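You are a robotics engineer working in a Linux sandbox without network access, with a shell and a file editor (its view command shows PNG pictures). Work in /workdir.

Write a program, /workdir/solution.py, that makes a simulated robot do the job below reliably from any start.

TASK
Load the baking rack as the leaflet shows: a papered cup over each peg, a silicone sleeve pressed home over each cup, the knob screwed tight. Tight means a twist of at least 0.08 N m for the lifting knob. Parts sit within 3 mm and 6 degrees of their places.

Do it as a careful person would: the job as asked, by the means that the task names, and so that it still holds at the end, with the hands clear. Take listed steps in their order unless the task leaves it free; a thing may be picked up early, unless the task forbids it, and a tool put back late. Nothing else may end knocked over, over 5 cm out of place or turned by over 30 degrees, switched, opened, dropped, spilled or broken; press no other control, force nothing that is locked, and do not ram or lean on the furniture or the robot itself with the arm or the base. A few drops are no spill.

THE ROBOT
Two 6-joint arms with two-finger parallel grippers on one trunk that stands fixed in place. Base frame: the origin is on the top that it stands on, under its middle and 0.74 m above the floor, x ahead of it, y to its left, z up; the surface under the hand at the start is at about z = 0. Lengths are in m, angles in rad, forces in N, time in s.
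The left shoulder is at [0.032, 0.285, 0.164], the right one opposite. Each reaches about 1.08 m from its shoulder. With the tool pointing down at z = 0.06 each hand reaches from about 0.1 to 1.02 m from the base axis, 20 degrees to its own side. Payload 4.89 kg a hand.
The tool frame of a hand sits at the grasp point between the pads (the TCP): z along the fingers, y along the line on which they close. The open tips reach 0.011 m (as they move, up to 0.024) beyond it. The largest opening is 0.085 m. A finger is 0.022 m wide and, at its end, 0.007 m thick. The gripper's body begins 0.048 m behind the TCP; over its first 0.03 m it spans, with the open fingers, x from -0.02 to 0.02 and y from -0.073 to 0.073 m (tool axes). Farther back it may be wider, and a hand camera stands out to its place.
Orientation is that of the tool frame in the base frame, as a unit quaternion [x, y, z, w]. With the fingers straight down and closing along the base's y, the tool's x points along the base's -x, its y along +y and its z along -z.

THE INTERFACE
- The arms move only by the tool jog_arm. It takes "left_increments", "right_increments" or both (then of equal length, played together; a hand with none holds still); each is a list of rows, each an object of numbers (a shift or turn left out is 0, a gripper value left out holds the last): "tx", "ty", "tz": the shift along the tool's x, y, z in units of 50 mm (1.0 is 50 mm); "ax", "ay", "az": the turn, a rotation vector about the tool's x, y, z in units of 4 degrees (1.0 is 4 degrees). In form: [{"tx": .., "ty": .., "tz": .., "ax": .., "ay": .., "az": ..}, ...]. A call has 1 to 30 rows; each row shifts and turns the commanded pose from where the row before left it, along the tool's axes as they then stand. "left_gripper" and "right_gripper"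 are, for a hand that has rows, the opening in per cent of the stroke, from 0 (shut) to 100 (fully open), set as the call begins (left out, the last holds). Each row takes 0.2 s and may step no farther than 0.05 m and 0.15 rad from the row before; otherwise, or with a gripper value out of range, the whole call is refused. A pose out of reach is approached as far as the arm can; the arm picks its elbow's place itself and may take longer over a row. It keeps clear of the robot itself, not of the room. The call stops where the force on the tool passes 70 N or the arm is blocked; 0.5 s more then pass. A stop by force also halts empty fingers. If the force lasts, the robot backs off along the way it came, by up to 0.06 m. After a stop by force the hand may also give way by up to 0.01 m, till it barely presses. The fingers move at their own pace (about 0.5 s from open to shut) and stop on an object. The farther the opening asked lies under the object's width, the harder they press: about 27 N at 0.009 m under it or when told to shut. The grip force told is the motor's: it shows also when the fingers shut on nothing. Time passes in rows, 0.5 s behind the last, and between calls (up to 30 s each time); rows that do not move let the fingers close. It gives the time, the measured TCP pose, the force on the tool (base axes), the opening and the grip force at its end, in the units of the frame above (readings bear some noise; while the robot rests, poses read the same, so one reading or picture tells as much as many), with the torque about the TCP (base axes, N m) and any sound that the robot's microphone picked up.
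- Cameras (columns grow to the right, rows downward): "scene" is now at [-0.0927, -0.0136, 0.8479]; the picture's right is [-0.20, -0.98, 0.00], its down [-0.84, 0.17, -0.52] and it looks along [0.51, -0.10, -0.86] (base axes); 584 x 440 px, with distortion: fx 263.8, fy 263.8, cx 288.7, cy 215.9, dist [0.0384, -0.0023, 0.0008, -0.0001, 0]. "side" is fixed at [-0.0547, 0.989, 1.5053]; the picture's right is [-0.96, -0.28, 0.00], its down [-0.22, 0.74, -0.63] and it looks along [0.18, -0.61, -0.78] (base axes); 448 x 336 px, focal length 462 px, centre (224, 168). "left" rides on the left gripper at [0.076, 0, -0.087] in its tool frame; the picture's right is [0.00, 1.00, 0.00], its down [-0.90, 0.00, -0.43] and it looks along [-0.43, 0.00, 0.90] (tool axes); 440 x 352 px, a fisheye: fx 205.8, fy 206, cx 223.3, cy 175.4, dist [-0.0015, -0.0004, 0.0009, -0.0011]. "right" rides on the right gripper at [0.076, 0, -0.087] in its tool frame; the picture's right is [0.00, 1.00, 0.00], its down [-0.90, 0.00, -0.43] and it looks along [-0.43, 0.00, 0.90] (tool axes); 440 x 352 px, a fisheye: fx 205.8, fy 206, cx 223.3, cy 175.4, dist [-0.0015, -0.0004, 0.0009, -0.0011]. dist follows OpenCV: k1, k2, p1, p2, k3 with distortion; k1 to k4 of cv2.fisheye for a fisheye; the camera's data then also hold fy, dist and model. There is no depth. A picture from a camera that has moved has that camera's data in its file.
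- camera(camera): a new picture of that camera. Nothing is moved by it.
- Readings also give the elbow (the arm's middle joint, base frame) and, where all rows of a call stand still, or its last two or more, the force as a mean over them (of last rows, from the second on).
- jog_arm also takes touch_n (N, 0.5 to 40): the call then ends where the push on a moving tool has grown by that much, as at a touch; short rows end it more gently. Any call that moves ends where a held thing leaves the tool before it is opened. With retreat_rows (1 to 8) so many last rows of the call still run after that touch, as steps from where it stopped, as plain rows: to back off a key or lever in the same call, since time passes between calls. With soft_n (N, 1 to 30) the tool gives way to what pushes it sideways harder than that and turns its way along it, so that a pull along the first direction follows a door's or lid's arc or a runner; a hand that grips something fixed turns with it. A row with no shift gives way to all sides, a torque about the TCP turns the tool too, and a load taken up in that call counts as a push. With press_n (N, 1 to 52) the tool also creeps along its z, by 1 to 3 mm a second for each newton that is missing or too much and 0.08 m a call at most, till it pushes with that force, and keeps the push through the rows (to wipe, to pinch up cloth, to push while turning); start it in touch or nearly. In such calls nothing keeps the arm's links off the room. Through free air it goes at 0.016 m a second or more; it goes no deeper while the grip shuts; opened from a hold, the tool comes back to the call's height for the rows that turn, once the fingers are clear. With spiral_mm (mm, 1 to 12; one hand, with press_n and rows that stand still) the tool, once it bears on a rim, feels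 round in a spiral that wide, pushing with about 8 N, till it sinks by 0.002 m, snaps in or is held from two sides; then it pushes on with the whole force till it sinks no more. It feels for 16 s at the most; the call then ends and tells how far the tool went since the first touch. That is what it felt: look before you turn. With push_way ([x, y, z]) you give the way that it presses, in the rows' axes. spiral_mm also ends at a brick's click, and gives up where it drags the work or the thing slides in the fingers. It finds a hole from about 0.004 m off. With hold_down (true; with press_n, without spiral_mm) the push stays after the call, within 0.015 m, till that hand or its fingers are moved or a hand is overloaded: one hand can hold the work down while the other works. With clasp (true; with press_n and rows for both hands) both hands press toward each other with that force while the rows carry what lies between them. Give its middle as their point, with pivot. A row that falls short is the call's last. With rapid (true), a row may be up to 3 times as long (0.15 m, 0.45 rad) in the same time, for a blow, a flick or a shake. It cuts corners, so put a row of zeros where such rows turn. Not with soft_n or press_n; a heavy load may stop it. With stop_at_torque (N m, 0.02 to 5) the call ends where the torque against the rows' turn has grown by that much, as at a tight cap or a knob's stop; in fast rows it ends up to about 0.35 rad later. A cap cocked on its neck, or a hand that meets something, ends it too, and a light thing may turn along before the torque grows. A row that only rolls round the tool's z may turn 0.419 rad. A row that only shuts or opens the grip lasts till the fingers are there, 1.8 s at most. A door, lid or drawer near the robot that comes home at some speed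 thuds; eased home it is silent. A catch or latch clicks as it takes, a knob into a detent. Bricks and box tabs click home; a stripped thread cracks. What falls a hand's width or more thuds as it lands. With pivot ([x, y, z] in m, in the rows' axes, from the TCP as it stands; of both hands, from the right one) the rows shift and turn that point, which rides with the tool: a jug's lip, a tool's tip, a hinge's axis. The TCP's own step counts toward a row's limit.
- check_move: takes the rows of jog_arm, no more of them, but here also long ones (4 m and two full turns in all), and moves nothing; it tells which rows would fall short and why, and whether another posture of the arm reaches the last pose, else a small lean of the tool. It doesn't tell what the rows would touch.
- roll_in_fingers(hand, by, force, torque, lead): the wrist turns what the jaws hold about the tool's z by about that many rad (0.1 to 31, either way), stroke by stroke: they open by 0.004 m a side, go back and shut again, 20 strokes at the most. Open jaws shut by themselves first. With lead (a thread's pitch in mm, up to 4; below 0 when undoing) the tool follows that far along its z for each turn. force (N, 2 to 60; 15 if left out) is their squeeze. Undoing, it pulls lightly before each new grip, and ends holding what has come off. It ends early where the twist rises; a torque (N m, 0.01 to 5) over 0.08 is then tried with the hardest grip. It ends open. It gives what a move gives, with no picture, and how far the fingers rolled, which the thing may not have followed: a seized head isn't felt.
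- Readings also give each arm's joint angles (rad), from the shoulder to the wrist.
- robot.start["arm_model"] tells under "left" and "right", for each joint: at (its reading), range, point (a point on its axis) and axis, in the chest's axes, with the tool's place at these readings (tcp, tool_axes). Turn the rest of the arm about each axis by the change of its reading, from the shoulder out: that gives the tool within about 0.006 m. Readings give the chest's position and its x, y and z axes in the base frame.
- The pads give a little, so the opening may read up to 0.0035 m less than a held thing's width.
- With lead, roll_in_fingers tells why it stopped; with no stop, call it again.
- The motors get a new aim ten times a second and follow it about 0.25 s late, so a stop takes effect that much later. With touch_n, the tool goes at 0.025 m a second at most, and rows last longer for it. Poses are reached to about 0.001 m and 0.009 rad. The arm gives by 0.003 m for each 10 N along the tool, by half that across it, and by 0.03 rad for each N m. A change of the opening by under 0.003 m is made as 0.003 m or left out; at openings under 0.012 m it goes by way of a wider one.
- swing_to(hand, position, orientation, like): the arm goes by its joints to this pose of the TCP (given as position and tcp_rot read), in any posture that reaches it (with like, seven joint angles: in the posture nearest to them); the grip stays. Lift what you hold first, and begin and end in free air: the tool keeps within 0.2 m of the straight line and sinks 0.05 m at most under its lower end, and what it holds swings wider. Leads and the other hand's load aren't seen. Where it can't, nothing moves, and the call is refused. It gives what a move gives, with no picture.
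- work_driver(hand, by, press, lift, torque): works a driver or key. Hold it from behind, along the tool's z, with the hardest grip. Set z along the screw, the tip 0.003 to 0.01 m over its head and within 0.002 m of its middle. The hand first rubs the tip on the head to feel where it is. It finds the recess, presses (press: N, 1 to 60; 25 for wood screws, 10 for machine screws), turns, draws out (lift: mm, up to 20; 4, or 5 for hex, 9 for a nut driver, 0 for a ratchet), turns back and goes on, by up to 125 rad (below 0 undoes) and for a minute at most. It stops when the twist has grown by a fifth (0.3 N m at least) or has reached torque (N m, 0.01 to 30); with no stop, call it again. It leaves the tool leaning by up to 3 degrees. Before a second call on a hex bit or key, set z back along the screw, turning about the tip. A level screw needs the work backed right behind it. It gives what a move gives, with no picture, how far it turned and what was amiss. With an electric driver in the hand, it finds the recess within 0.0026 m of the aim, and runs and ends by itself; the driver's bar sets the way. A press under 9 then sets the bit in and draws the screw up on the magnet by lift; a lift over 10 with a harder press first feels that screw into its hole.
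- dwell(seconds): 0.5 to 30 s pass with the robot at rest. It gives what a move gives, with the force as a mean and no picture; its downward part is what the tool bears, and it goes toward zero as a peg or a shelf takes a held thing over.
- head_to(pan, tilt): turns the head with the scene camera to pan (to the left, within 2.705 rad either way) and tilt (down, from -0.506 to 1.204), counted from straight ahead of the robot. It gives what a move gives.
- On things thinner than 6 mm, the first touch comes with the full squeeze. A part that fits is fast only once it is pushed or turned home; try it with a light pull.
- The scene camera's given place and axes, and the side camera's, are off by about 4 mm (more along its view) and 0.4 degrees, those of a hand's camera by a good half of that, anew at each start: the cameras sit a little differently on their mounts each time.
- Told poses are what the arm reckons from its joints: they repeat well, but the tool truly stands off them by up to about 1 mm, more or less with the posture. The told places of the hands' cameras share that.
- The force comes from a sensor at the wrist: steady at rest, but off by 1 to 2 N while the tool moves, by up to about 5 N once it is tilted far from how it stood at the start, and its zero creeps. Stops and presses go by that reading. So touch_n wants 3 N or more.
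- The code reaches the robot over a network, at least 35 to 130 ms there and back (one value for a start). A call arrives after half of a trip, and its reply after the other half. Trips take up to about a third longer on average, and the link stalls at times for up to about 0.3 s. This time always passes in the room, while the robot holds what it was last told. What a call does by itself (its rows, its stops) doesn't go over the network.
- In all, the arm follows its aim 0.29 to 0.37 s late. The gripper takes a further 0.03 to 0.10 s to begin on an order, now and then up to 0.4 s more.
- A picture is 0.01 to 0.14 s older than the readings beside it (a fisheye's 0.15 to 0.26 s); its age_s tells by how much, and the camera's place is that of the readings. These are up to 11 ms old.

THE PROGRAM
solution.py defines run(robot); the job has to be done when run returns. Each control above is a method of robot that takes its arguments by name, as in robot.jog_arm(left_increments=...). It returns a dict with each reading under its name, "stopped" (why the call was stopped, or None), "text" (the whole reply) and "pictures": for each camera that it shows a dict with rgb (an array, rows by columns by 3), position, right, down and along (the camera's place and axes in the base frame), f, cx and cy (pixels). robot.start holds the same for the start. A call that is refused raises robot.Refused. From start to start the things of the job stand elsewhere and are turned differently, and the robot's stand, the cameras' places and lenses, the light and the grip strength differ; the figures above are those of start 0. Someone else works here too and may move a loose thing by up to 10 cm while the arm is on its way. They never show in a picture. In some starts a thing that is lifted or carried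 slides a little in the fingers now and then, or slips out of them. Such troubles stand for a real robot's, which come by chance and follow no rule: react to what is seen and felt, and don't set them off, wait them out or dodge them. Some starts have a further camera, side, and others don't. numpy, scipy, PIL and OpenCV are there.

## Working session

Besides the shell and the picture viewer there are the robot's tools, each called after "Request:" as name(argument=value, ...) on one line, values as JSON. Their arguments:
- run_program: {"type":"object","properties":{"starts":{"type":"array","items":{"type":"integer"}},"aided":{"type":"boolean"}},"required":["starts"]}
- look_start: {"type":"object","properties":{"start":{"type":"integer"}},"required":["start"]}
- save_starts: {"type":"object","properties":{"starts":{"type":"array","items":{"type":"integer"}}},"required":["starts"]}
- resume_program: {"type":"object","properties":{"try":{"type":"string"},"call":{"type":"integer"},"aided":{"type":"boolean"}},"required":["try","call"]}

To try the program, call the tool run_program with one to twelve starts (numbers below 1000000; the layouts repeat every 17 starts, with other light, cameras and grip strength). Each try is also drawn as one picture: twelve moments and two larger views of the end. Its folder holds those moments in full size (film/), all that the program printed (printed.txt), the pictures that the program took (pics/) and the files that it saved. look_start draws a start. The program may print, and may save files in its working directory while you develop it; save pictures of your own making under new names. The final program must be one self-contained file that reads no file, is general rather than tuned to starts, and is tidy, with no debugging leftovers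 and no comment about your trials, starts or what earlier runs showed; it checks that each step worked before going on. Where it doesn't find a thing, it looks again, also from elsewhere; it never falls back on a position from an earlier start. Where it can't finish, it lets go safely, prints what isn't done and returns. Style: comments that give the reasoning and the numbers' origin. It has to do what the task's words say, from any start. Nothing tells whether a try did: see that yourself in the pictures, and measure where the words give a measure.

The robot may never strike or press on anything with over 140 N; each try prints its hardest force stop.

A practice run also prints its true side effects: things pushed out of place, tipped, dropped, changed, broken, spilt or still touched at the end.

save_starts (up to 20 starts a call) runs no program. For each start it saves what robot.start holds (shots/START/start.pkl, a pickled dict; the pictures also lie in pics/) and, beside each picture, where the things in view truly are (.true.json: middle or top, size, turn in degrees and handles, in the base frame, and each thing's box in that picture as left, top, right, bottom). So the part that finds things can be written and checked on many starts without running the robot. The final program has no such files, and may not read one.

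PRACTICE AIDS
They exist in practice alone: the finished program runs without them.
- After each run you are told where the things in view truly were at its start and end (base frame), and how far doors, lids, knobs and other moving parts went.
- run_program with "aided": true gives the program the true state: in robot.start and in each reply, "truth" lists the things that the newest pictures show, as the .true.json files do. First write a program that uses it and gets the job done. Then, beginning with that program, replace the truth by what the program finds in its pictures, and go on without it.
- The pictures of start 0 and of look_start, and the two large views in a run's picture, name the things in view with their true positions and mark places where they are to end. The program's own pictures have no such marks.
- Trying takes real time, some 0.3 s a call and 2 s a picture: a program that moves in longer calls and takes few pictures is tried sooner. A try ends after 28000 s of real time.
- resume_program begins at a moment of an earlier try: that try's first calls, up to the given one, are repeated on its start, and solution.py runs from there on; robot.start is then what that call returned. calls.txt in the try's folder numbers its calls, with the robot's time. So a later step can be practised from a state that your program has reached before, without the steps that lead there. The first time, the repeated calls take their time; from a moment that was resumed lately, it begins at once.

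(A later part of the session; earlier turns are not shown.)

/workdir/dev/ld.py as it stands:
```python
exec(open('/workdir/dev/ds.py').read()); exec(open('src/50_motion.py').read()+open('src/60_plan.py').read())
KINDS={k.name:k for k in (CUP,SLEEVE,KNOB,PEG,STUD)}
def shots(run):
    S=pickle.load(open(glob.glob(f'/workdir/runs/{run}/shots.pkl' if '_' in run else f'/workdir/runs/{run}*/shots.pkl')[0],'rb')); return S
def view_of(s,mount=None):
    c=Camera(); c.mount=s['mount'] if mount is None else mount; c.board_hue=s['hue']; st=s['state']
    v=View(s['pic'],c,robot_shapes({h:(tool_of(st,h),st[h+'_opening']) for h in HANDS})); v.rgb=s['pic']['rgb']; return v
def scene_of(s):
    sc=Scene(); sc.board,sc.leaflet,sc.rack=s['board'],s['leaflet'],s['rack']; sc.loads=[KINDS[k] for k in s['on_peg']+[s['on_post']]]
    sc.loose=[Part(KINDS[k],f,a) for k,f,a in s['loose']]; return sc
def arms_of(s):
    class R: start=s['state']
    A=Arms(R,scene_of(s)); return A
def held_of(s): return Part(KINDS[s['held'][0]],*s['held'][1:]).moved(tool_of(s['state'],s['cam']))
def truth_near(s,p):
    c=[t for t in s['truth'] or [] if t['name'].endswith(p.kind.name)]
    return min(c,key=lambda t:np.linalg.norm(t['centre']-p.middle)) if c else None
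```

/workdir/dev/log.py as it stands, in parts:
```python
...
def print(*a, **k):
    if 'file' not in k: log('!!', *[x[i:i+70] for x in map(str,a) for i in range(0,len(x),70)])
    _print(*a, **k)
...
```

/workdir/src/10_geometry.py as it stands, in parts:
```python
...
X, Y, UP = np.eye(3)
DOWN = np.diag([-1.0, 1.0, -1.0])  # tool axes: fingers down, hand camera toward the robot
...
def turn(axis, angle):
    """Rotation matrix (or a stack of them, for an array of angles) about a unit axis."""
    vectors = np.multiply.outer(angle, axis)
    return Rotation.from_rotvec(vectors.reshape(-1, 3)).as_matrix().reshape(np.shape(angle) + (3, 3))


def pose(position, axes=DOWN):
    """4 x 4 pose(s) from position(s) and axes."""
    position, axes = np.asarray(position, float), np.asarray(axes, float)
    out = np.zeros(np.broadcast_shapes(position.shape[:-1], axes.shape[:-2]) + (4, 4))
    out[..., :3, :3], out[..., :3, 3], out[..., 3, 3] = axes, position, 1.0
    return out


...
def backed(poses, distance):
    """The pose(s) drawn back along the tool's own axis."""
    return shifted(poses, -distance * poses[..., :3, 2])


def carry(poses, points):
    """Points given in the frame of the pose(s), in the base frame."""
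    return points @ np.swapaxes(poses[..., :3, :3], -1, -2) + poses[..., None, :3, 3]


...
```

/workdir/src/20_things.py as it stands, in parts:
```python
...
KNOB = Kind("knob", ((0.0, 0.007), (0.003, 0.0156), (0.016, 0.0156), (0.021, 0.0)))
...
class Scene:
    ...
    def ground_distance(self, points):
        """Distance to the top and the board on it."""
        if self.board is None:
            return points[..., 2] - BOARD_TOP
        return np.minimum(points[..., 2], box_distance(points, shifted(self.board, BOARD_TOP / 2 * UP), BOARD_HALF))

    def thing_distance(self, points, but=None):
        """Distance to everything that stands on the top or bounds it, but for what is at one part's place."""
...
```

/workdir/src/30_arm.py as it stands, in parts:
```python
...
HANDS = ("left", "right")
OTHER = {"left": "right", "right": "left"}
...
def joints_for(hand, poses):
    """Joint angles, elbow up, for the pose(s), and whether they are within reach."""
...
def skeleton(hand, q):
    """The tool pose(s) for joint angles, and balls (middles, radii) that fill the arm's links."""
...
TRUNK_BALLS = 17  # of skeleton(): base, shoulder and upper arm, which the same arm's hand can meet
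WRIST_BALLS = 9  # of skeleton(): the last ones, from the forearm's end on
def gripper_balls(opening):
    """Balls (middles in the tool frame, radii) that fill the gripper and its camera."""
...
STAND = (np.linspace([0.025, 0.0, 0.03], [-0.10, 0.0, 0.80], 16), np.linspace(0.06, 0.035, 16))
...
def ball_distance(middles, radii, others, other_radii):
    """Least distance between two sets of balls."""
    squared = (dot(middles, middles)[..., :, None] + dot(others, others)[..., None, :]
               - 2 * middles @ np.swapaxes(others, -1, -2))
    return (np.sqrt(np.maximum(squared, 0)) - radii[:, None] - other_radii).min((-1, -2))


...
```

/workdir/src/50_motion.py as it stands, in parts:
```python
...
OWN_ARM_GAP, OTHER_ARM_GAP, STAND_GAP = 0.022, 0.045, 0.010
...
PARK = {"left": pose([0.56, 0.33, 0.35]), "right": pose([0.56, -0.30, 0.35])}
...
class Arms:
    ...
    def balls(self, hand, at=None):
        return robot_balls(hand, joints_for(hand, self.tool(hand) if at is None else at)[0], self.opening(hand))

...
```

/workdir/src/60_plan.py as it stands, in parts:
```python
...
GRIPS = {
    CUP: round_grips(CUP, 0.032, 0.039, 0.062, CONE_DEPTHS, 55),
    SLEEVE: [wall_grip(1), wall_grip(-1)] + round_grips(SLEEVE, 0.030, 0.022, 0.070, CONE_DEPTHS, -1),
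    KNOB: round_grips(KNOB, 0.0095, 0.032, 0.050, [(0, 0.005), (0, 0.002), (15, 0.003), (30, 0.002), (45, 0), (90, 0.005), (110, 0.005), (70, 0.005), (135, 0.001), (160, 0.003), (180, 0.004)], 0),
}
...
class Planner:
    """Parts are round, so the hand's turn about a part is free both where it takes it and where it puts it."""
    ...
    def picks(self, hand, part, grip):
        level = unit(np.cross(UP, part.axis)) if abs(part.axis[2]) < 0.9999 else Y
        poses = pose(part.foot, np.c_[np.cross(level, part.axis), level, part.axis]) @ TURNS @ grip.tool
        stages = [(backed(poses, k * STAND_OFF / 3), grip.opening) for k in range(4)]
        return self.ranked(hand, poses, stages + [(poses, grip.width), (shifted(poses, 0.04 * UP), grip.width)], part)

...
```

Request:
run_program(starts=[53,54,57,60,63,64,65,66,67,68,69,72], aided=true)

```text
start 53: the program ran to its end; ended at 777 s after 435 calls; force stops 0; side effects: none; picture: runs/016_start53/film.png
truly, at the start (base frame, m): papered shot cup middle [0.47, 0.253, 0.032], turned 82.0 degrees; papered shot cup middle [0.347, 0.318, 0.039], turned -68.0 degrees; papered shot cup middle [0.31, 0.142, 0.039], turned -156.0 degrees; papered shot cup middle [0.247, 0.259, 0.039], turned -139.0 degrees; silicone sleeve middle [0.411, -0.129, 0.037], turned 169.0 degrees; silicone sleeve middle [0.419, -0.24, 0.037], turned 70.0 degrees; silicone sleeve middle [0.233, -0.316, 0.037], turned -57.0 degrees; silicone sleeve middle [0.207, -0.21, 0.037], turned -118.0 degrees; lifting knob middle [0.324, -0.342, 0.014], turned 43.0 degrees; baking rack leaflet middle [0.597, 0.057, 0.133], turned -86.0 degrees; baking rack middle [0.31, 0.0, 0.061], turned -90.0 degrees; baking work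 board middle [0.31, 0.0, 0.006], turned -90.0 degrees
truly, at the end (base frame, m): papered shot cup middle [0.348, -0.037, 0.048], turned 168.0 degrees; papered shot cup middle [0.271, -0.036, 0.048], turned -113.0 degrees; papered shot cup middle [0.272, 0.039, 0.048], turned -171.0 degrees; papered shot cup middle [0.348, 0.039, 0.048], turned 114.0 degrees; silicone sleeve middle [0.348, -0.037, 0.046], turned -91.0 degrees; silicone sleeve middle [0.348, 0.039, 0.046], turned 61.0 degrees; silicone sleeve middle [0.272, 0.039, 0.046], turned -62.0 degrees; silicone sleeve middle [0.271, -0.036, 0.046], turned -138.0 degrees; lifting knob middle [0.309, 0.0, 0.112], turned -17.0 degrees; baking rack leaflet middle [0.597, 0.057, 0.133], turned -86.0 degrees
Mishap: the sleeve slipped out of the right hand.
Mishap: the knob slipped out of the right hand.
The rack is loaded.

start 54: the program ran to its end; ended at 655 s after 338 calls; force stops 0; side effects: none; picture: runs/016_start54/film.png
truly, at the start (base frame, m): papered shot cup middle [0.358, 0.246, 0.039], turned -111.0 degrees; papered shot cup middle [0.294, 0.414, 0.039], turned -51.0 degrees; papered shot cup middle [0.102, 0.275, 0.019], turned 92.0 degrees; papered shot cup middle [0.371, 0.327, 0.039], turned 170.0 degrees; silicone sleeve middle [0.346, -0.202, 0.037], turned -5.0 degrees; silicone sleeve middle [0.235, -0.275, 0.026], turned 90.0 degrees; silicone sleeve middle [0.328, -0.052, 0.037], turned 114.0 degrees; silicone sleeve middle [0.168, -0.041, 0.037], turned -167.0 degrees; lifting knob middle [0.214, -0.19, 0.022], turned 79.0 degrees; baking rack leaflet middle [0.531, 0.132, 0.133], turned -96.0 degrees
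truly, at the end (base frame, m): papered shot cup middle [0.299, 0.137, 0.048], turned 173.0 degrees; papered shot cup middle [0.299, 0.063, 0.048], turned -98.0 degrees; papered shot cup middle [0.223, 0.062, 0.048], turned 10.0 degrees; papered shot cup middle [0.223, 0.138, 0.048], turned -144.0 degrees; silicone sleeve middle [0.299, 0.137, 0.046], turned 40.0 degrees; silicone sleeve middle [0.223, 0.138, 0.046], turned 87.0 degrees; silicone sleeve middle [0.299, 0.063, 0.046], turned -156.0 degrees; silicone sleeve middle [0.223, 0.062, 0.046], turned -119.0 degrees; lifting knob middle [0.26, 0.1, 0.112], turned -46.0 degrees; baking rack leaflet middle [0.531, 0.132, 0.133], turned -96.0 degrees
The rack is loaded.

start 57: the program ran to its end; ended at 750 s after 446 calls; force stops 0; side effects: none; picture: runs/016_start57/film.png
truly, at the start (base frame, m): papered shot cup middle [0.109, 0.188, 0.019], turned -77.0 degrees; papered shot cup middle [0.357, 0.246, 0.039], turned -55.0 degrees; papered shot cup middle [0.401, 0.09, 0.032], turned -144.0 degrees; papered shot cup middle [0.31, 0.149, 0.039], turned -97.0 degrees; silicone sleeve middle [0.127, -0.23, 0.032], turned -18.0 degrees; silicone sleeve middle [0.402, -0.17, 0.026], turned -154.0 degrees; silicone sleeve middle [0.235, -0.195, 0.037], turned -148.0 degrees; silicone sleeve middle [0.35, -0.357, 0.031], turned -97.0 degrees; lifting knob middle [0.273, -0.392, 0.011], turned -150.0 degrees; baking rack leaflet middle [0.561, -0.015, 0.133], turned -90.0 degrees; baking rack middle [0.26, 0.0, 0.061], turned -90.0 degrees; baking work board middle [0.26, 0.0, 0.006], turned -90.0 degrees
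truly, at the end (base frame, m): papered shot cup middle [0.223, -0.039, 0.048], turned 122.0 degrees; papered shot cup middle [0.224, 0.036, 0.048], turned 5.0 degrees; papered shot cup middle [0.298, -0.04, 0.048], turned 167.0 degrees; papered shot cup middle [0.3, 0.035, 0.048], turned 156.0 degrees; silicone sleeve middle [0.224, 0.036, 0.046], turned -38.0 degrees; silicone sleeve middle [0.298, -0.04, 0.046], turned 115.0 degrees; silicone sleeve middle [0.223, -0.039, 0.046], turned -171.0 degrees; silicone sleeve middle [0.3, 0.035, 0.046], turned -137.0 degrees; lifting knob middle [0.261, -0.001, 0.112], turned 28.0 degrees; baking rack leaflet middle [0.561, -0.015, 0.133], turned -90.0 degrees
Mishap: the right hand ended 35 mm from its goal (None).
Mishap: the right hand ended 33 mm from its goal (None).
The rack is loaded.

start 60: the program ran to its end; ended at 722 s after 409 calls; force stops 0; side effects: none; picture: runs/016_start60/film.png
truly, at the start (base frame, m): papered shot cup middle [0.155, 0.198, 0.019], turned -100.0 degrees; papered shot cup middle [0.454, 0.203, 0.028], turned 79.0 degrees; papered shot cup middle [0.334, 0.317, 0.039], turned -22.0 degrees; papered shot cup middle [0.37, 0.145, 0.039], turned 127.0 degrees; silicone sleeve middle [0.382, -0.165, 0.037], turned 85.0 degrees; silicone sleeve middle [0.344, -0.309, 0.037], turned -37.0 degrees; silicone sleeve middle [0.257, -0.349, 0.032], turned -29.0 degrees; silicone sleeve middle [0.458, -0.179, 0.026], turned 178.0 degrees; lifting knob middle [0.15, -0.109, 0.011], turned -106.0 degrees; baking rack leaflet middle [0.617, 0.01, 0.133], turned -89.0 degrees; baking rack middle [0.31, 0.0, 0.061], turned -90.0 degrees; baking work board middle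 [0.31, 0.0, 0.006], turned -90.0 degrees
truly, at the end (base frame, m): papered shot cup middle [0.272, -0.039, 0.048], turned -162.0 degrees; papered shot cup middle [0.272, 0.037, 0.048], turned 35.0 degrees; papered shot cup middle [0.347, -0.039, 0.048], turned -63.0 degrees; papered shot cup middle [0.349, 0.036, 0.048], turned -157.0 degrees; silicone sleeve middle [0.347, -0.039, 0.046], turned 27.0 degrees; silicone sleeve middle [0.349, 0.036, 0.046], turned 0.0 degrees; silicone sleeve middle [0.272, 0.037, 0.046], turned 22.0 degrees; silicone sleeve middle [0.272, -0.039, 0.046], turned -81.0 degrees; lifting knob middle [0.31, -0.001, 0.112], turned -5.0 degrees; baking rack leaflet middle [0.617, 0.01, 0.133], turned -89.0 degrees
The rack is loaded.

start 63: the program ran to its end; ended at 670 s after 380 calls; force stops 0; side effects: none; picture: runs/016_start63/film.png
truly, at the start (base frame, m): papered shot cup middle [0.409, 0.248, 0.039], turned -132.0 degrees; papered shot cup middle [0.258, 0.421, 0.039], turned 153.0 degrees; papered shot cup middle [0.244, 0.339, 0.039], turned -68.0 degrees; papered shot cup middle [0.36, 0.415, 0.039], turned -47.0 degrees; silicone sleeve middle [0.333, -0.16, 0.037], turned -152.0 degrees; silicone sleeve middle [0.451, -0.035, 0.031], turned 120.0 degrees; silicone sleeve middle [0.231, -0.054, 0.037], turned -36.0 degrees; silicone sleeve middle [0.235, -0.205, 0.037], turned 106.0 degrees; lifting knob middle [0.306, -0.249, 0.011], turned -76.0 degrees; baking rack leaflet middle [0.615, 0.045, 0.133], turned -87.0 degrees; baking rack middle [0.31, 0.1, 0.061], turned -90.0 degrees; baking work board middle [0.31, 0.1, 0.006], turned -90.0 degrees
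truly, at the end (base frame, m): papered shot cup middle [0.35, 0.138, 0.048], turned -72.0 degrees; papered shot cup middle [0.349, 0.064, 0.048], turned 153.0 degrees; papered shot cup middle [0.275, 0.139, 0.048], turned 156.0 degrees; papered shot cup middle [0.274, 0.062, 0.048], turned -62.0 degrees; silicone sleeve middle [0.349, 0.064, 0.046], turned 129.0 degrees; silicone sleeve middle [0.35, 0.138, 0.046], turned 174.0 degrees; silicone sleeve middle [0.274, 0.062, 0.046], turned -50.0 degrees; silicone sleeve middle [0.275, 0.139, 0.046], turned 137.0 degrees; lifting knob middle [0.311, 0.101, 0.112], turned 177.0 degrees; baking rack leaflet middle [0.615, 0.045, 0.133], turned -87.0 degrees
Mishap: the sleeve is not where it was seen.
Mishap: the knob slipped out of the right hand.
The rack is loaded.

start 64: the program ran to its end; ended at 645 s after 370 calls; force stops 0; side effects: none; picture: runs/016_start64/film.png
truly, at the start (base frame, m): papered shot cup middle [0.175, 0.361, 0.033], turned 78.0 degrees; papered shot cup middle [0.421, 0.271, 0.039], turned 174.0 degrees; papered shot cup middle [0.452, 0.002, 0.032], turned 124.0 degrees; papered shot cup middle [0.331, 0.382, 0.039], turned -146.0 degrees; silicone sleeve middle [0.356, -0.281, 0.026], turned 177.0 degrees; silicone sleeve middle [0.219, -0.243, 0.033], turned -32.0 degrees; silicone sleeve middle [0.178, -0.034, 0.032], turned -16.0 degrees; silicone sleeve middle [0.438, -0.122, 0.033], turned -97.0 degrees; lifting knob middle [0.26, -0.032, 0.022], turned 67.0 degrees; baking rack leaflet middle [0.615, 0.057, 0.133], turned -90.0 degrees; baking rack middle [0.31, 0.1, 0.061], turned -90.0 degrees
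truly, at the end (base frame, m): papered shot cup middle [0.273, 0.062, 0.048], turned -13.0 degrees; papered shot cup middle [0.349, 0.138, 0.048], turned -142.0 degrees; papered shot cup middle [0.349, 0.063, 0.048], turned 74.0 degrees; papered shot cup middle [0.274, 0.139, 0.048], turned 78.0 degrees; silicone sleeve middle [0.273, 0.062, 0.046], turned -129.0 degrees; silicone sleeve middle [0.349, 0.063, 0.046], turned 69.0 degrees; silicone sleeve middle [0.274, 0.139, 0.046], turned -11.0 degrees; silicone sleeve middle [0.349, 0.138, 0.046], turned -52.0 degrees; lifting knob middle [0.311, 0.1, 0.112], turned -127.0 degrees; baking rack leaflet middle [0.615, 0.057, 0.133], turned -90.0 degrees
Mishap: the cup is not where it was seen.
The rack is loaded.

start 65: the program ran to its end; ended at 730 s after 428 calls; force stops 0; side effects: none; picture: runs/016_start65/film.png
truly, at the start (base frame, m): papered shot cup middle [0.391, 0.313, 0.039], turned -104.0 degrees; papered shot cup middle [0.158, 0.208, 0.019], turned 97.0 degrees; papered shot cup middle [0.29, 0.191, 0.039], turned -53.0 degrees; papered shot cup middle [0.281, 0.328, 0.039], turned -162.0 degrees; silicone sleeve middle [0.174, -0.258, 0.032], turned -144.0 degrees; silicone sleeve middle [0.45, -0.222, 0.031], turned -176.0 degrees; silicone sleeve middle [0.309, -0.175, 0.037], turned -31.0 degrees; silicone sleeve middle [0.446, -0.129, 0.032], turned -78.0 degrees; lifting knob middle [0.27, -0.315, 0.022], turned -155.0 degrees; baking rack leaflet middle [0.603, -0.022, 0.133], turned -90.0 degrees; baking rack middle [0.31, 0.0, 0.061], turned -90.0 degrees; baking work board middle [0.31, 0.0, 0.006], turned -90.0 degrees
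truly, at the end (base frame, m): papered shot cup middle [0.349, 0.037, 0.048], turned -60.0 degrees; papered shot cup middle [0.35, -0.038, 0.048], turned 28.0 degrees; papered shot cup middle [0.274, 0.038, 0.048], turned -68.0 degrees; papered shot cup middle [0.274, -0.039, 0.048], turned 155.0 degrees; silicone sleeve middle [0.274, 0.038, 0.046], turned -84.0 degrees; silicone sleeve middle [0.349, 0.037, 0.046], turned -98.0 degrees; silicone sleeve middle [0.274, -0.039, 0.046], turned -26.0 degrees; silicone sleeve middle [0.35, -0.038, 0.046], turned -103.0 degrees; lifting knob middle [0.311, 0.0, 0.112], turned -168.0 degrees; baking rack leaflet middle [0.603, -0.022, 0.133], turned -90.0 degrees
Mishap: the knob's hole did not find the stud.
The rack is loaded.

start 66: the program ran to its end; ended at 647 s after 364 calls; force stops 0; side effects: none; picture: runs/016_start66/film.png
truly, at the start (base frame, m): papered shot cup middle [0.283, 0.311, 0.039], turned 1.0 degrees; papered shot cup middle [0.46, 0.077, 0.028], turned 66.0 degrees; papered shot cup middle [0.148, 0.234, 0.019], turned 59.0 degrees; papered shot cup middle [0.334, 0.139, 0.039], turned 118.0 degrees; silicone sleeve middle [0.406, -0.277, 0.037], turned -75.0 degrees; silicone sleeve middle [0.306, -0.398, 0.026], turned -178.0 degrees; silicone sleeve middle [0.172, -0.168, 0.031], turned 55.0 degrees; silicone sleeve middle [0.313, -0.181, 0.037], turned 11.0 degrees; lifting knob middle [0.44, -0.174, 0.013], turned 57.0 degrees; baking rack leaflet middle [0.604, 0.029, 0.133], turned -90.0 degrees; baking rack middle [0.31, 0.0, 0.061], turned -90.0 degrees; baking work board middle [0.31, 0.0, 0.006], turned -90.0 degrees
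truly, at the end (base frame, m): papered shot cup middle [0.272, -0.036, 0.048], turned -43.0 degrees; papered shot cup middle [0.348, 0.039, 0.048], turned 126.0 degrees; papered shot cup middle [0.347, -0.037, 0.048], turned 123.0 degrees; papered shot cup middle [0.271, 0.04, 0.048], turned 102.0 degrees; silicone sleeve middle [0.347, -0.037, 0.046], turned -126.0 degrees; silicone sleeve middle [0.271, 0.04, 0.046], turned -109.0 degrees; silicone sleeve middle [0.348, 0.039, 0.046], turned -16.0 degrees; silicone sleeve middle [0.272, -0.036, 0.046], turned 30.0 degrees; lifting knob middle [0.309, 0.001, 0.112], turned -98.0 degrees; baking rack leaflet middle [0.604, 0.029, 0.133], turned -90.0 degrees
The rack is loaded.

start 67: the program ran to its end; ended at 628 s after 350 calls; force stops 0; side effects: none; picture: runs/016_start67/film.png
truly, at the start (base frame, m): papered shot cup middle [0.45, 0.008, 0.033], turned 109.0 degrees; papered shot cup middle [0.318, 0.417, 0.039], turned 5.0 degrees; papered shot cup middle [0.471, 0.298, 0.019], turned 69.0 degrees; papered shot cup middle [0.359, 0.243, 0.039], turned 170.0 degrees; silicone sleeve middle [0.17, -0.031, 0.031], turned -113.0 degrees; silicone sleeve middle [0.363, -0.194, 0.037], turned -107.0 degrees; silicone sleeve middle [0.238, -0.199, 0.037], turned -100.0 degrees; silicone sleeve middle [0.452, -0.103, 0.026], turned 95.0 degrees; lifting knob middle [0.321, -0.273, 0.011], turned 48.0 degrees; baking rack leaflet middle [0.595, 0.112, 0.133], turned -90.0 degrees; baking rack middle [0.31, 0.1, 0.061], turned -90.0 degrees; baking work board middle [0.31, 0.1, 0.006], turned -90.0 degrees
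truly, at the end (base frame, m): papered shot cup middle [0.349, 0.064, 0.048], turned 67.0 degrees; papered shot cup middle [0.272, 0.139, 0.048], turned -146.0 degrees; papered shot cup middle [0.272, 0.064, 0.048], turned -118.0 degrees; papered shot cup middle [0.347, 0.14, 0.048], turned -130.0 degrees; silicone sleeve middle [0.347, 0.14, 0.046], turned 130.0 degrees; silicone sleeve middle [0.272, 0.064, 0.046], turned -8.0 degrees; silicone sleeve middle [0.272, 0.139, 0.046], turned -102.0 degrees; silicone sleeve middle [0.349, 0.064, 0.046], turned -158.0 degrees; lifting knob middle [0.31, 0.101, 0.112], turned -105.0 degrees; baking rack leaflet middle [0.595, 0.112, 0.133], turned -90.0 degrees
The rack is loaded.

start 68: the program ran to its end; ended at 959 s after 549 calls; force stops 0; side effects: none; picture: runs/016_start68/film.png
truly, at the start (base frame, m): papered shot cup middle [0.206, 0.29, 0.039], turned 83.0 degrees; papered shot cup middle [0.173, 0.187, 0.033], turned 163.0 degrees; papered shot cup middle [0.35, 0.322, 0.039], turned -124.0 degrees; papered shot cup middle [0.337, 0.241, 0.039], turned -60.0 degrees; silicone sleeve middle [0.24, -0.15, 0.037], turned -170.0 degrees; silicone sleeve middle [0.452, -0.087, 0.026], turned -127.0 degrees; silicone sleeve middle [0.33, -0.358, 0.026], turned -92.0 degrees; silicone sleeve middle [0.446, -0.268, 0.032], turned 160.0 degrees; lifting knob middle [0.231, -0.347, 0.011], turned -10.0 degrees; baking rack leaflet middle [0.618, -0.069, 0.133], turned -91.0 degrees; baking rack middle [0.31, 0.0, 0.061], turned -90.0 degrees; baking work board middle [0.31, 0.0, 0.006], turned -90.0 degrees
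truly, at the end (base frame, m): papered shot cup middle [0.273, 0.04, 0.048], turned -50.0 degrees; papered shot cup middle [0.272, -0.036, 0.048], turned 29.0 degrees; papered shot cup middle [0.348, -0.037, 0.048], turned -169.0 degrees; papered shot cup middle [0.35, 0.039, 0.048], turned -135.0 degrees; silicone sleeve middle [0.272, -0.036, 0.046], turned -176.0 degrees; silicone sleeve middle [0.348, -0.037, 0.046], turned -59.0 degrees; silicone sleeve middle [0.35, 0.039, 0.046], turned -9.0 degrees; silicone sleeve middle [0.273, 0.04, 0.046], turned -97.0 degrees; lifting knob middle [0.31, 0.001, 0.112], turned -172.0 degrees; baking rack leaflet middle [0.618, -0.069, 0.133], turned -91.0 degrees
Mishap: the cup slipped out of the left hand.
Mishap: the sleeve is not where it was seen.
Mishap: the right hand ended 10 mm from its goal (stopped in row 10 (right hand): the force on the tool changed by as much as was asked; the commanded pose now lies on the row's line, as far along as the tool got).
Mishap: the right hand ended 11 mm from its goal (stopped in row 10 (right hand): the force on the tool changed by as much as was asked; the commanded pose now lies on the row's line, as far along as the tool got).
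Mishap: there is no way to take the knob as it lies.
Mishap: there is no way to take the knob as it lies.
The rack is loaded.

start 69: the program ran to its end; ended at 621 s after 365 calls; force stops 0; side effects: none; picture: runs/016_start69/film.png
truly, at the start (base frame, m): papered shot cup middle [0.3, 0.227, 0.039], turned 119.0 degrees; papered shot cup middle [0.457, 0.262, 0.028], turned -97.0 degrees; papered shot cup middle [0.368, 0.3, 0.039], turned -157.0 degrees; papered shot cup middle [0.241, 0.312, 0.039], turned -160.0 degrees; silicone sleeve middle [0.438, -0.172, 0.033], turned 145.0 degrees; silicone sleeve middle [0.181, -0.24, 0.033], turned -147.0 degrees; silicone sleeve middle [0.4, -0.276, 0.037], turned 129.0 degrees; silicone sleeve middle [0.274, -0.135, 0.037], turned -114.0 degrees; lifting knob middle [0.173, -0.147, 0.011], turned -61.0 degrees; baking rack leaflet middle [0.61, 0.099, 0.133], turned -87.0 degrees
truly, at the end (base frame, m): papered shot cup middle [0.271, 0.087, 0.048], turned 91.0 degrees; papered shot cup middle [0.271, 0.013, 0.048], turned 142.0 degrees; papered shot cup middle [0.348, 0.088, 0.048], turned -110.0 degrees; papered shot cup middle [0.347, 0.011, 0.048], turned 170.0 degrees; silicone sleeve middle [0.348, 0.088, 0.046], turned 176.0 degrees; silicone sleeve middle [0.271, 0.087, 0.046], turned -121.0 degrees; silicone sleeve middle [0.347, 0.011, 0.046], turned 79.0 degrees; silicone sleeve middle [0.271, 0.013, 0.046], turned -98.0 degrees; lifting knob middle [0.31, 0.05, 0.112], turned -134.0 degrees; baking rack leaflet middle [0.61, 0.099, 0.133], turned -87.0 degrees
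Mishap: the cup is not where it was seen.
The rack is loaded.

start 72: the program ran to its end; ended at 654 s after 392 calls; force stops 0; side effects: none; picture: runs/016_start72/film.png
truly, at the start (base frame, m): papered shot cup middle [0.38, 0.147, 0.039], turned -105.0 degrees; papered shot cup middle [0.421, 0.225, 0.039], turned -174.0 degrees; papered shot cup middle [0.327, 0.366, 0.019], turned 167.0 degrees; papered shot cup middle [0.35, 0.26, 0.039], turned -3.0 degrees; silicone sleeve middle [0.278, -0.202, 0.037], turned -97.0 degrees; silicone sleeve middle [0.411, -0.248, 0.037], turned -163.0 degrees; silicone sleeve middle [0.17, -0.232, 0.031], turned 70.0 degrees; silicone sleeve middle [0.167, -0.092, 0.031], turned -54.0 degrees; lifting knob middle [0.342, -0.136, 0.022], turned -123.0 degrees; baking rack leaflet middle [0.613, 0.031, 0.133], turned -88.0 degrees; baking rack middle [0.31, 0.0, 0.061], turned -90.0 degrees
truly, at the end (base frame, m): papered shot cup middle [0.349, 0.037, 0.048], turned -74.0 degrees; papered shot cup middle [0.273, 0.037, 0.048], turned 22.0 degrees; papered shot cup middle [0.273, -0.039, 0.048], turned -125.0 degrees; papered shot cup middle [0.349, -0.038, 0.048], turned -31.0 degrees; silicone sleeve middle [0.273, -0.039, 0.046], turned -69.0 degrees; silicone sleeve middle [0.349, -0.038, 0.046], turned 144.0 degrees; silicone sleeve middle [0.349, 0.037, 0.046], turned 31.0 degrees; silicone sleeve middle [0.273, 0.037, 0.046], turned -42.0 degrees; lifting knob middle [0.311, 0.0, 0.112], turned 51.0 degrees; baking rack leaflet middle [0.613, 0.031, 0.133], turned -88.0 degrees
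Mishap: the fingers shut to 0 mm on the cup.
The rack is loaded.
```

```bash
cd /workdir && echo == 65; grep -n -B32 -A22 "did not find the stud" runs/016_start65/log.txt | grep -v load_at | cut -c1-200; echo == 68; grep -v "load_at\|fit_rack" runs/016_start68/log.txt | awk '/ended 10 mm/{f=1} {a[NR]=$0} f&&!s{s=NR} END{for(i=s-4;i<s+42;i++)print a[i]}' | cut -c1-220
```

```text
== 65
92-402s c247 p49 plan right 5.6 1
93-407s c250 p49 grip right sleeve 5.6 0.0064 None
94-413s c254 p50 held 0.8311 [0.0001 -0.0022 -0.001] 1.522 <sleeve [274, 38, 122] 0d>
95-413s c254 p50 fit_rack 0.7275 [0.312 0.0018]
96-420s c257 p50 lower 0.0001 True [-0.7 0.2 1]
97-425s c262 p51 fit_rack 0.6874 [0.3121 0.0013]
99-425s c262 p51 confirm <sleeve [274, 40, 47] 0d>
100-432s c266 p51 grip right sleeve 0 0.044 None
101-434s c267 p51 press 22     snap -0.0012 [-4.9 -5.7 23.6]
102-438s c271 p52 fit_rack 0.6578 [0.3122 0.0013]
104-438s c271 p52 confirm <sleeve [273, 42, 44] 3d>
105-459s c279 p54 close <knob [271, -315, 21] 0d> 0.61 [0.5742] [1]
106-459s c279 p54 plan left 0 4
107-464s c282 p54 grip left knob 0 0.0312 None
108-474s c286 p55 held 0.5076 [-0.0002 0.0003 0.0009] 0 <knob [313, 1, 143] 1d>
109-474s c286 p55 fit_rack 0.7606 [0.3104 -0.0001]
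110-478s c289 p55 lower 0.0036 True [-0.1 -0.6 1.3]
111-482s c292 p55 lower 0.0022 True [-0.2 -0.6 0.6]
112-486s c295 p55 lower 0.0034 True [0.1 -0.5 0.4]
113-491s c298 p55 lower 0.0018 True [1.3 -1.3 0.6]
114-495s c301 p55 lower 0.0022 True [-0.8 -1.1 0.7]
115-499s c304 p55 lower 0.0034 True [0.2 0.3 0.8]
116-503s c307 p55 lower 0.0035 True [0.3 -0.3 0.9]
117-507s c310 p55 lower 0.0036 True [-0.1 -0.7 0.5]
118-511s c313 p55 lower 0.0034 True [-0.1 -0.7 1.1]
119-515s c316 p55 lower 0.0029 True [-0.2 -1.3 0.7]
120-519s c319 p55 lower 0.0035 True [0.4 -0.3 1.1]
121-523s c322 p55 lower 0.003 True [1.2 -0.9 0.9]
122-528s c326 p56 held 0.6524 [-0.0002 0.0002 0.0004] 0 <knob [251, 140, 62] 0d>
123-534s c329 p56 lower 0.0002 True [0.3 -0.4 1.1]
124:537s c331 p56 !! Mishap: the knob's hole did not find the stud.
125-555s c344 p60 fit_rack 0.7071 [0.3116 0.0002]
126-565s c353 p63 fit_rack 0.7409 [0.3119 0.0005]
128-565s c353 p63 parts [<knob [251, 140, 22] 0d>]
129-581s c360 p65 close <knob [251, 139, 21] 0d> 0.7797 [0.822] [1]
130-581s c360 p65 plan left 0 4
131-587s c363 p65 grip left knob 0 0.0312 None
132-595s c367 p66 held 0.6662 [0 0.0002 0.0003] 0 <knob [312, 1, 141] 0d>
133-595s c367 p66 fit_rack 0.7715 [0.3105 -0.0002]
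134-600s c370 p66 lower 0.0034 True [0.3 -0.3 0.9]
135-604s c373 p66 lower -0 True [0.2 0.1 0.5]
136-611s c374 p66 stroke 5.6 False [0.09 0.04 0.02] [-1.8 2.3 10.8] [0.3106 0.0002 0.1374]
137-616s c379 p67 fit_rack 0.7323 [0.3111 -0.0004]
139-616s c379 p67 confirm <knob [310, 0, 116] 0d>
140-631s c384 p67 grip left knob 0 0.0316 None
141-637s c385 p67 stroke 4.9 False [0.08 0.01 0.02] [-1.5 5.2 11] [0.3116 0.0004 0.1258]
142-650s c390 p67 stroke 4.9 False [0.03 0.02 0.01] [-1.5 5.3 11.5] [0.3115 0.0004 0.1263]
143-664s c395 p67 stroke 4.9 False [0.09 0.02 0.02] [-2.8 1.1 10.5] [0.3111 0.0002 0.1264]
144-677s c400 p67 stroke 4.9 False [0.09 0.05 0.01] [-1.6 1.2 10.5] [0.3111 -0 0.1258]
145-689s c405 p67 stroke 4.9 False [0.17 0.02 0.01] [-2.8 2 12.8] [0.3113 -0.0002 0.1258]
146-705s c410 p67 stroke 4.9 False [0.08 0.04 0.03] [-1.6 5.2 10.6] [0.3115 -0.0003 0.1255]
== 68
526s c309 p68 close <knob [233, -346, 10] 0d> 0.6829 [0.4637] [1]
530s c312 p69 close <knob [233, -346, 10] 0d> 0.7388 [0.7767] [1]
530s c312 p69 plan right 45 None
534s c314 p69 short right [-0.0008 -0.703 0.7112 -1 0.0018 0.0008 -0.0018 -0.7112 -0.703 0.2323 -0.323 0.0332] [0.2328 -0.3296 0.0261] 0.0499
537s c316 p69 !! Mishap: the right hand ended 10 mm from its goal (stopped in row 10 (r ight hand): the force on the tool changed by as much as was asked; the  commanded pose now lies on the row's line, as far along as t
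566s c338 p76 parts [<knob [232, -345, 15] 19d>]
582s c345 p78 close <knob [233, -346, 13] 16d> 0.6256 [0.3881] [1]
586s c348 p79 close <knob [233, -346, 10] 0d> 0.5029 [0.4449] [1]
593s c351 p80 close <knob [232, -346, 11] 0d> 0.5828 [0.4976] [1]
593s c351 p80 plan right 45 None
597s c353 p80 short right [-0.0065 0.7102 -0.704 1 0.0065 -0.0027 0.0027 -0.704 -0.7102 0.2336 -0.3211 0.0337] [0.2324 -0.3293 0.0261] 0.0499
600s c355 p80 !! Mishap: the right hand ended 11 mm from its goal (stopped in row 10 (r ight hand): the force on the tool changed by as much as was asked; the  commanded pose now lies on the row's line, as far along as t
629s c377 p87 parts [<knob [232, -346, 14] 20d>]
645s c384 p89 close <knob [233, -346, 11] 0d> 0.6659 [0.3975] [1]
645s c384 p89 !! Mishap: there is no way to take the knob as it lies.
673s c406 p96 parts [<knob [232, -346, 14] 19d>]
689s c413 p98 close <knob [233, -347, 11] 0d> 0.6912 [0.4154] [1]
689s c413 p98 !! Mishap: there is no way to take the knob as it lies.
717s c435 p105 parts [<knob [232, -345, 15] 19d>]
733s c442 p107 close <knob [233, -345, 14] 25d> 0.6269 [0.4588] [1]
748s c449 p109 close <knob [231, -348, 11] 0d> 0.708 [0.6427] [1]
751s c452 p110 close <knob [231, -348, 10] 0d> 0.7333 [0.7346] [1]
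751s c452 p110 plan left 15 None
757s c455 p110 grip left knob 15 0.0316 stopped in row 9 (left hand): the force on the tool changed by as much
762s c459 p111 held 0.7095 [0.0006 0.0001 0.0059] 0 <knob [251, -260, 61] 0d>
768s c462 p111 lower 0.0013 True [-0.3 0.7 1.2]
785s c471 p113 close <knob [251, -259, 22] 0d> 0.7466 [0.5711] [1]
785s c471 p113 plan right 0 4
791s c474 p113 grip right knob 0 0.032 None
803s c479 p114 held 0.6747 [0.001 0 0.0001] 0 <knob [311, 1, 141] 0d>
808s c482 p114 lower 0.0034 True [0.3 0.2 0.4]
812s c485 p114 lower 0.0027 True [0 0.2 0.9]
817s c488 p114 lower 0.0033 True [0.6 0.2 1.4]
822s c491 p114 lower -0.0005 True [0 0 0.7]
829s c492 p114 stroke 5.6 False [-0.14 0.11 0.03] [-1.9 -5.9 11.1] [0.3098 -0 0.137]
835s c497 p115 confirm <knob [311, 1, 116] 0d>
851s c502 p115 grip right knob 0 0.0316 None
857s c503 p115 stroke 4.9 False [-0.03 0.04 0.03] [-5.3 -3.5 13.1] [0.3103 0.0023 0.1261]
872s c508 p115 stroke 4.9 False [0.25 0.02 0.02] [-4.9 -3.8 12.8] [0.3103 0.0016 0.1252]
888s c513 p115 stroke 4.9 False [-0.01 0.16 0.03] [-5 0.4 12.5] [0.31 0.0015 0.1264]
901s c518 p115 stroke 4.9 False [-0.01 0.13 0.01] [-4.5 -3.2 10.7] [0.3104 0.0019 0.1259]
915s c523 p115 stroke 4.9 False [-0.01 0.03 0.03] [-4.5 -2.3 11.4] [0.3103 0.0016 0.1264]
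929s c528 p115 stroke 4.9 False [0.05 -0.07 0.03] [-0.9 -1.9 10.9] [0.3105 0.0015 0.126]
940s c533 p115 stroke 4.9 True [0.02 -0.02 -0.07] [-0.4 -0.6 1.2] [0.3105 0.001 0.1266]
941s c534 p115 snug [-0.02 0.1 0.13] -0.29 snap
942s c535 p115 snug [-0.03 0.09 0.12] -0.258 snap
```

```bash
cd /workdir && echo == 57; grep -n -B3 "from its goal" runs/016_start57/log.txt | cut -c1-260; echo == 72; grep -n -B5 -A12 "shut to 0" runs/016_start72/log.txt | grep -v load_at | cut -c1-260
```

```text
== 57
70-307s c186 p38 grip right sleeve 45 0.0215 None
71-320s c193 p39 lower 0.0034 True [1.7 0 1.7]
72-326s c196 p39 short right [-0.502 -0.8649 0.0016 -0.8104 0.471 0.3484 -0.3021 0.1736 -0.9373 0.211 -0.2777 0.1686] [0.2099 -0.2775 0.1338] 0.0285
73:326s c196 p39 !! Mishap: the right hand ended 35 mm from its goal (None).
--
80-378s c226 p48 close <sleeve [181, -262, 36] 0d> 0.8965 [0.8361] [0.9844]
81-378s c226 p48 plan right 5.6 1
82-380s c228 p48 short right [0.7075 0.7067 -0.0007 0.7033 -0.7042 -0.0976 -0.0694 0.0685 -0.9952 0.172 -0.2532 0.1051] [0.1696 -0.2505 0.0723] 0.028
83:383s c230 p48 !! Mishap: the right hand ended 33 mm from its goal (None).
== 72
21-120s c74 p18 confirm <cup [273, 39, 48] 1d>
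22-129s c80 p20 close <cup [350, 260, 39] 0d> 0.8273 [0.9052] [1]
23-129s c80 p20 plan left 0 3
24-135s c83 p20 grip left cup 0 0 None
25:138s c85 p20 !! Mishap: the fingers shut to 0 mm on the cup.
26-153s c98 p24 fit_rack 0.8059 [0.3102 -0.0003]
27-163s c107 p27 fit_rack 0.7488 [0.3105 -0.0004]
33-163s c107 p27 parts [<knob [343, -137, 21] 0d> <sleeve [168, -93, 31] 13d> <cup [274, 269, 39] 0d> <sleeve [278, -203, 37] 0d> <sleeve [412, -249, 37] 0d> <sleeve [171, -233, 32] 14d> <cup [327, 367, 19] 96d>]
34-183s c114 p29 close <cup [275, 269, 39] 0d> 0.8355 [0.9085] [1]
35-183s c114 p29 plan left 0 3
36-189s c117 p29 grip left cup 0 0.0384 None
37-195s c121 p30 held 0.8056 [-0.0008 0.0002 -0.0012] 3.227 <cup [347, -39, 98] 0d>
```

```bash
cd /workdir && for d in runs/01[456]_start*; do echo -n "$(basename $d): "; awk '/grip (left|right) knob 0/{h=$5} /held .*<knob/{f=1;s=s" |"h" held"$5;next} f&&/lower/{s=s" "$5*1000} /stroke/{f=0} END{print s}' $d/log.txt; done | cut -c1-170
cat > dev/t24.py <<'EOF'
exec(open('/workdir/dev/ld.py').read())
S=shots('016_start68'); s=S[68]; A=arms_of(s); sc=A.scene; P=Planner(A,sc)
for y in (-0.346,-0.348):
  part=sc.loose[0]; part.foot=np.array([0.232,y,0]); part.axis=UP
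  print(y,sc.board[:2,3], sc.board[:2,0])
  for hand in HANDS:
    for g in GRIPS[KNOB][:8]:
        best=None
        for P.need in (0.012,0.008,0.004,0.002,0,-0.002,-0.004,-0.008):
            r=P.picks(hand,part,g)
            if r: best=P.need; break
        print(hand,round(np.degrees(g.pitch)),best,len(r), r and np.round(r[0][1][:3,1:3].T.ravel(),2))
EOF
python dev/t24.py
```

```text
014_start19:  | held0.4 -0.4 |right held0.3296 3.7 2.4 0.2
014_start20:  |left held0.6126 3.4 -0.4
014_start22:  |left held0.776 4.2 0.2
014_start23:  | held0.7321 -0.1 |right held0.6732 3.8 -0.2
014_start24:  | held0.6602 1.7 |right held0.683 2.8 1.3 -1
014_start25:  |right held0.3243 4.1 3 4 3.5 0
014_start27: 
014_start28: 
014_start29:  |right held0.6654 3.6 -0.3
014_start30:  |left held0.4796 2.8 -0.8
014_start31:  |left held0.7011 4.4 0.5
014_start9:  | held0.5671 2.8 | held0.4955 -2.9 |right held0.2271 3.1 2.5 2.4 3.1 1.3 3.1 3.2 3.1 -0.1
015_start27:  |right held0.705 3.3 1
015_start28:  | held0.8 0.2 |right held0.7019 3 -1.1
015_start33:  |right held0.3958 3.7 3.6 3.6 0.1
015_start34:  | held0.622 0.2 |right held0.5617 3.4 2.2 3.8 0.1
015_start35:  |left held0.6714 3.7 -0.3
015_start36:  | held0.4695 0 |right held0.7099 4 4.2 4.2 3.7 4.2 4.3 4.1 1.3
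015_start37:  |left held0.6088 3.6 -0.5
015_start38:  |right held0.6638 3.5 1.6
015_start40:  | held0.5535 0.1 |right held0.5212 2.7 0.1
015_start43:  | held0.5904 -0.7 | held0.6923 0.4 | held0.6875 1.1 |right held0.6143 3.6 -0.1
015_start47:  |left held0.6408 3.7 0
015_start49:  | held0.6722 0.8 |right held0.5546 2.9 3.1 3.2 -0.6
016_start53:  | held0.7817 -1.6 |right held0.9062 -1.2 |right held0.3303 2 |right held0.6094 4 -0.1
016_start54:  |left held0.475 3.2 1.4
016_start57:  | held0.7691 -0.4 |right held0.31 3.1 2.3 -0.3
016_start60:  | held0.3291 -0.5 | held0.697 -3.2 |right held0.708 4.4 4.3 0.1
016_start63:  |right held0.6318 3.6 3.5 3.4 -0.3
016_start64:  |right held0.6044 3 2.6 3.1 -0.6
016_start65:  |left held0.5076 3.6 2.2 3.4 1.8 2.2 3.4 3.5 3.6 3.4 2.9 3.5 3 |left held0.6524 0.2 |left held0.6662 3.4 0
016_start66:  | held0.579 0.3 |right held0.588 3.4 -0.8
016_start67:  |right held0.6537 3.3 0.7
016_start68:  | held0.7095 1.3 |right held0.6747 3.4 2.7 3.3 -0.5
016_start69:  |left held0.6639 3.8 -0.1
016_start72:  |right held0.7055 3.8 3 4 0.3
-0.346 [0.3101 0.0002] [1.     0.0009]
left 0 -0.008 15 [ 0.97  0.26  0.    0.    0.   -1.  ]
left 0 -0.008 15 [ 0.97  0.26  0.    0.    0.   -1.  ]
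left 15 -0.002 1 [-0.97  0.26  0.   -0.07 -0.25 -0.97]
left 15 -0.002 1 [ 0.97 -0.26  0.   -0.07 -0.25 -0.97]
left 30 -0.002 1 [-0.97  0.26  0.   -0.13 -0.48 -0.87]
left 30 -0.002 1 [ 0.97 -0.26  0.   -0.13 -0.48 -0.87]
left 45 -0.002 1 [-0.97  0.26  0.   -0.18 -0.68 -0.71]
left 45 -0.002 1 [ 0.97 -0.26  0.   -0.18 -0.68 -0.71]
right 0 None 0 []
right 0 None 0 []
right 15 -0.004 1 [-0.87  0.5   0.   -0.13 -0.22 -0.97]
right 15 -0.004 1 [ 0.87 -0.5   0.   -0.13 -0.22 -0.97]
right 30 -0.002 1 [-0.97  0.26  0.   -0.13 -0.48 -0.87]
right 30 -0.002 1 [ 0.97 -0.26  0.   -0.13 -0.48 -0.87]
right 45 0.004 1 [-1.    0.    0.   -0.   -0.71 -0.71]
right 45 0.002 1 [ 1.   -0.    0.   -0.   -0.71 -0.71]
-0.348 [0.3101 0.0002] [1.     0.0009]
left 0 -0.008 15 [ 0.97  0.26  0.    0.    0.   -1.  ]
left 0 -0.008 15 [ 0.97  0.26  0.    0.    0.   -1.  ]
left 15 0 1 [-0.97  0.26  0.   -0.07 -0.25 -0.97]
left 15 0 1 [ 0.97 -0.26  0.   -0.07 -0.25 -0.97]
left 30 0 1 [-0.97  0.26  0.   -0.13 -0.48 -0.87]
left 30 0 1 [ 0.97 -0.26  0.   -0.13 -0.48 -0.87]
left 45 0 1 [-0.97  0.26  0.   -0.18 -0.68 -0.71]
left 45 0 1 [ 0.97 -0.26  0.   -0.18 -0.68 -0.71]
right 0 None 0 []
right 0 None 0 []
right 15 -0.004 3 [-0.71  0.71  0.   -0.18 -0.18 -0.97]
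right 15 -0.004 3 [ 0.87 -0.5   0.   -0.13 -0.22 -0.97]
right 30 0 1 [-0.97  0.26  0.   -0.13 -0.48 -0.87]
right 30 0 1 [ 0.97 -0.26  0.   -0.13 -0.48 -0.87]
right 45 0.004 1 [-1.    0.    0.   -0.   -0.71 -0.71]
right 45 0.002 1 [ 1.   -0.    0.   -0.   -0.71 -0.71]
```

```bash
cd /workdir && cat > dev/t25.py <<'EOF'
exec(open('/workdir/dev/ld.py').read())
S=shots('016_start68'); s=S[68]; A=arms_of(s); sc=A.scene; P=Planner(A,sc)
part=sc.loose[0]; part.foot=np.array([0.232,-.347,0]); part.axis=UP
def terms(hand,T,op):
    q,ok=joints_for(hand,T[None]); tool,arm,ar=skeleton(hand,q); l,gr=gripper_balls(op); g=carry(tool,l)
    outer,r=np.concatenate([arm[:,TRUNK_BALLS:],g],1),np.r_[ar[TRUNK_BALLS:],gr]; fr=slice(-WRIST_BALLS-len(l),None)
    ob,orr=A.balls(OTHER[hand],PARK[OTHER[hand]]); D=np.linalg.norm(outer[0][:,None]-ob,axis=-1)-r[:,None]-orr
    return ok,np.array([(sc.ground_distance(outer)+.003-1.2*r).min(),(sc.thing_distance(outer,part)-1.2*r).min(),ball_distance(outer[:,fr],r[fr],arm[:,:17],ar[:17])[0]-OWN_ARM_GAP,D.min()-OTHER_ARM_GAP,ball_distance(outer,r,*STAND)[0]-STAND_GAP]),np.unravel_index(D.argmin(),D.shape),q[0]
for hand in HANDS:
  for yaw in (90,-90):
    T=pose([.232,-.347,.028],turn(UP,np.radians(yaw))@DOWN)
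    for b in (0,.075): print(hand,yaw,b,*terms(hand,backed(T,b),.05))
EOF
python dev/t25.py; grep -h " short " runs/01[2-6]_*/log.txt | cut -c1-200
```

```text
left 90 0 [ True] [ 0.0077  0.0792  0.276  -0.0063 -0.0029] (np.int64(15), np.int64(10)) [1.1789 0.8597 1.1636 2.0233 1.5708 2.7497]
left 90 0.075 [ True] [ 0.073   0.0792  0.276  -0.0055  0.0064] (np.int64(34), np.int64(5)) [1.1789 0.7871 1.0921 1.8792 1.5708 2.7497]
left -90 0 [ True] [ 0.0077  0.1284  0.276  -0.0063 -0.0029] (np.int64(15), np.int64(10)) [ 1.1789  0.8597  1.1636  2.0233  1.5708 -0.3919]
left -90 0.075 [ True] [ 0.073   0.1284  0.276  -0.0055  0.0064] (np.int64(26), np.int64(5)) [ 1.1789  0.7871  1.0921  1.8792  1.5708 -0.3919]
right 90 0 [False] [ 0.0077  0.0409 -0.0419  0.3577  0.0976] (np.int64(2), np.int64(13)) [-0.3983 -0.8624  2.8832  2.0208  1.5708 -1.9691]
right 90 0.075 [ True] [ 0.073   0.0409 -0.0175  0.3634  0.1164] (np.int64(2), np.int64(12)) [-0.3983 -1.0061  2.6957  1.6895  1.5708 -1.9691]
right -90 0 [False] [ 0.0077  0.0409 -0.0419  0.3577  0.0976] (np.int64(2), np.int64(13)) [-0.3983 -0.8624  2.8832  2.0208  1.5708  1.1725]
right -90 0.075 [ True] [ 0.073   0.0409 -0.0175  0.3634  0.1164] (np.int64(2), np.int64(12)) [-0.3983 -1.0061  2.6957  1.6895  1.5708  1.1725]
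72s c42 p12 short left [-0.4985 0.8669 -0.0042 0.8669 0.4985 0.0047 0.0062 -0.0013 -1 0.3376 0.2404 0.0841] [0.3374 0.2405 0.0588] 0.0624
347s c214 p45 short right [0.7089 0.7053 0.0018 0.702 -0.7053 -0.0987 -0.0683 0.0712 -0.9951 0.1719 -0.2532 0.1054] [0.1698 -0.251 0.0723] 0.0279
326s c196 p39 short right [-0.502 -0.8649 0.0016 -0.8104 0.471 0.3484 -0.3021 0.1736 -0.9373 0.211 -0.2777 0.1686] [0.2099 -0.2775 0.1338] 0.0285
380s c228 p48 short right [0.7075 0.7067 -0.0007 0.7033 -0.7042 -0.0976 -0.0694 0.0685 -0.9952 0.172 -0.2532 0.1051] [0.1696 -0.2505 0.0723] 0.028
534s c314 p69 short right [-0.0008 -0.703 0.7112 -1 0.0018 0.0008 -0.0018 -0.7112 -0.703 0.2323 -0.323 0.0332] [0.2328 -0.3296 0.0261] 0.0499
597s c353 p80 short right [-0.0065 0.7102 -0.704 1 0.0065 -0.0027 0.0027 -0.704 -0.7102 0.2336 -0.3211 0.0337] [0.2324 -0.3293 0.0261] 0.0499
```

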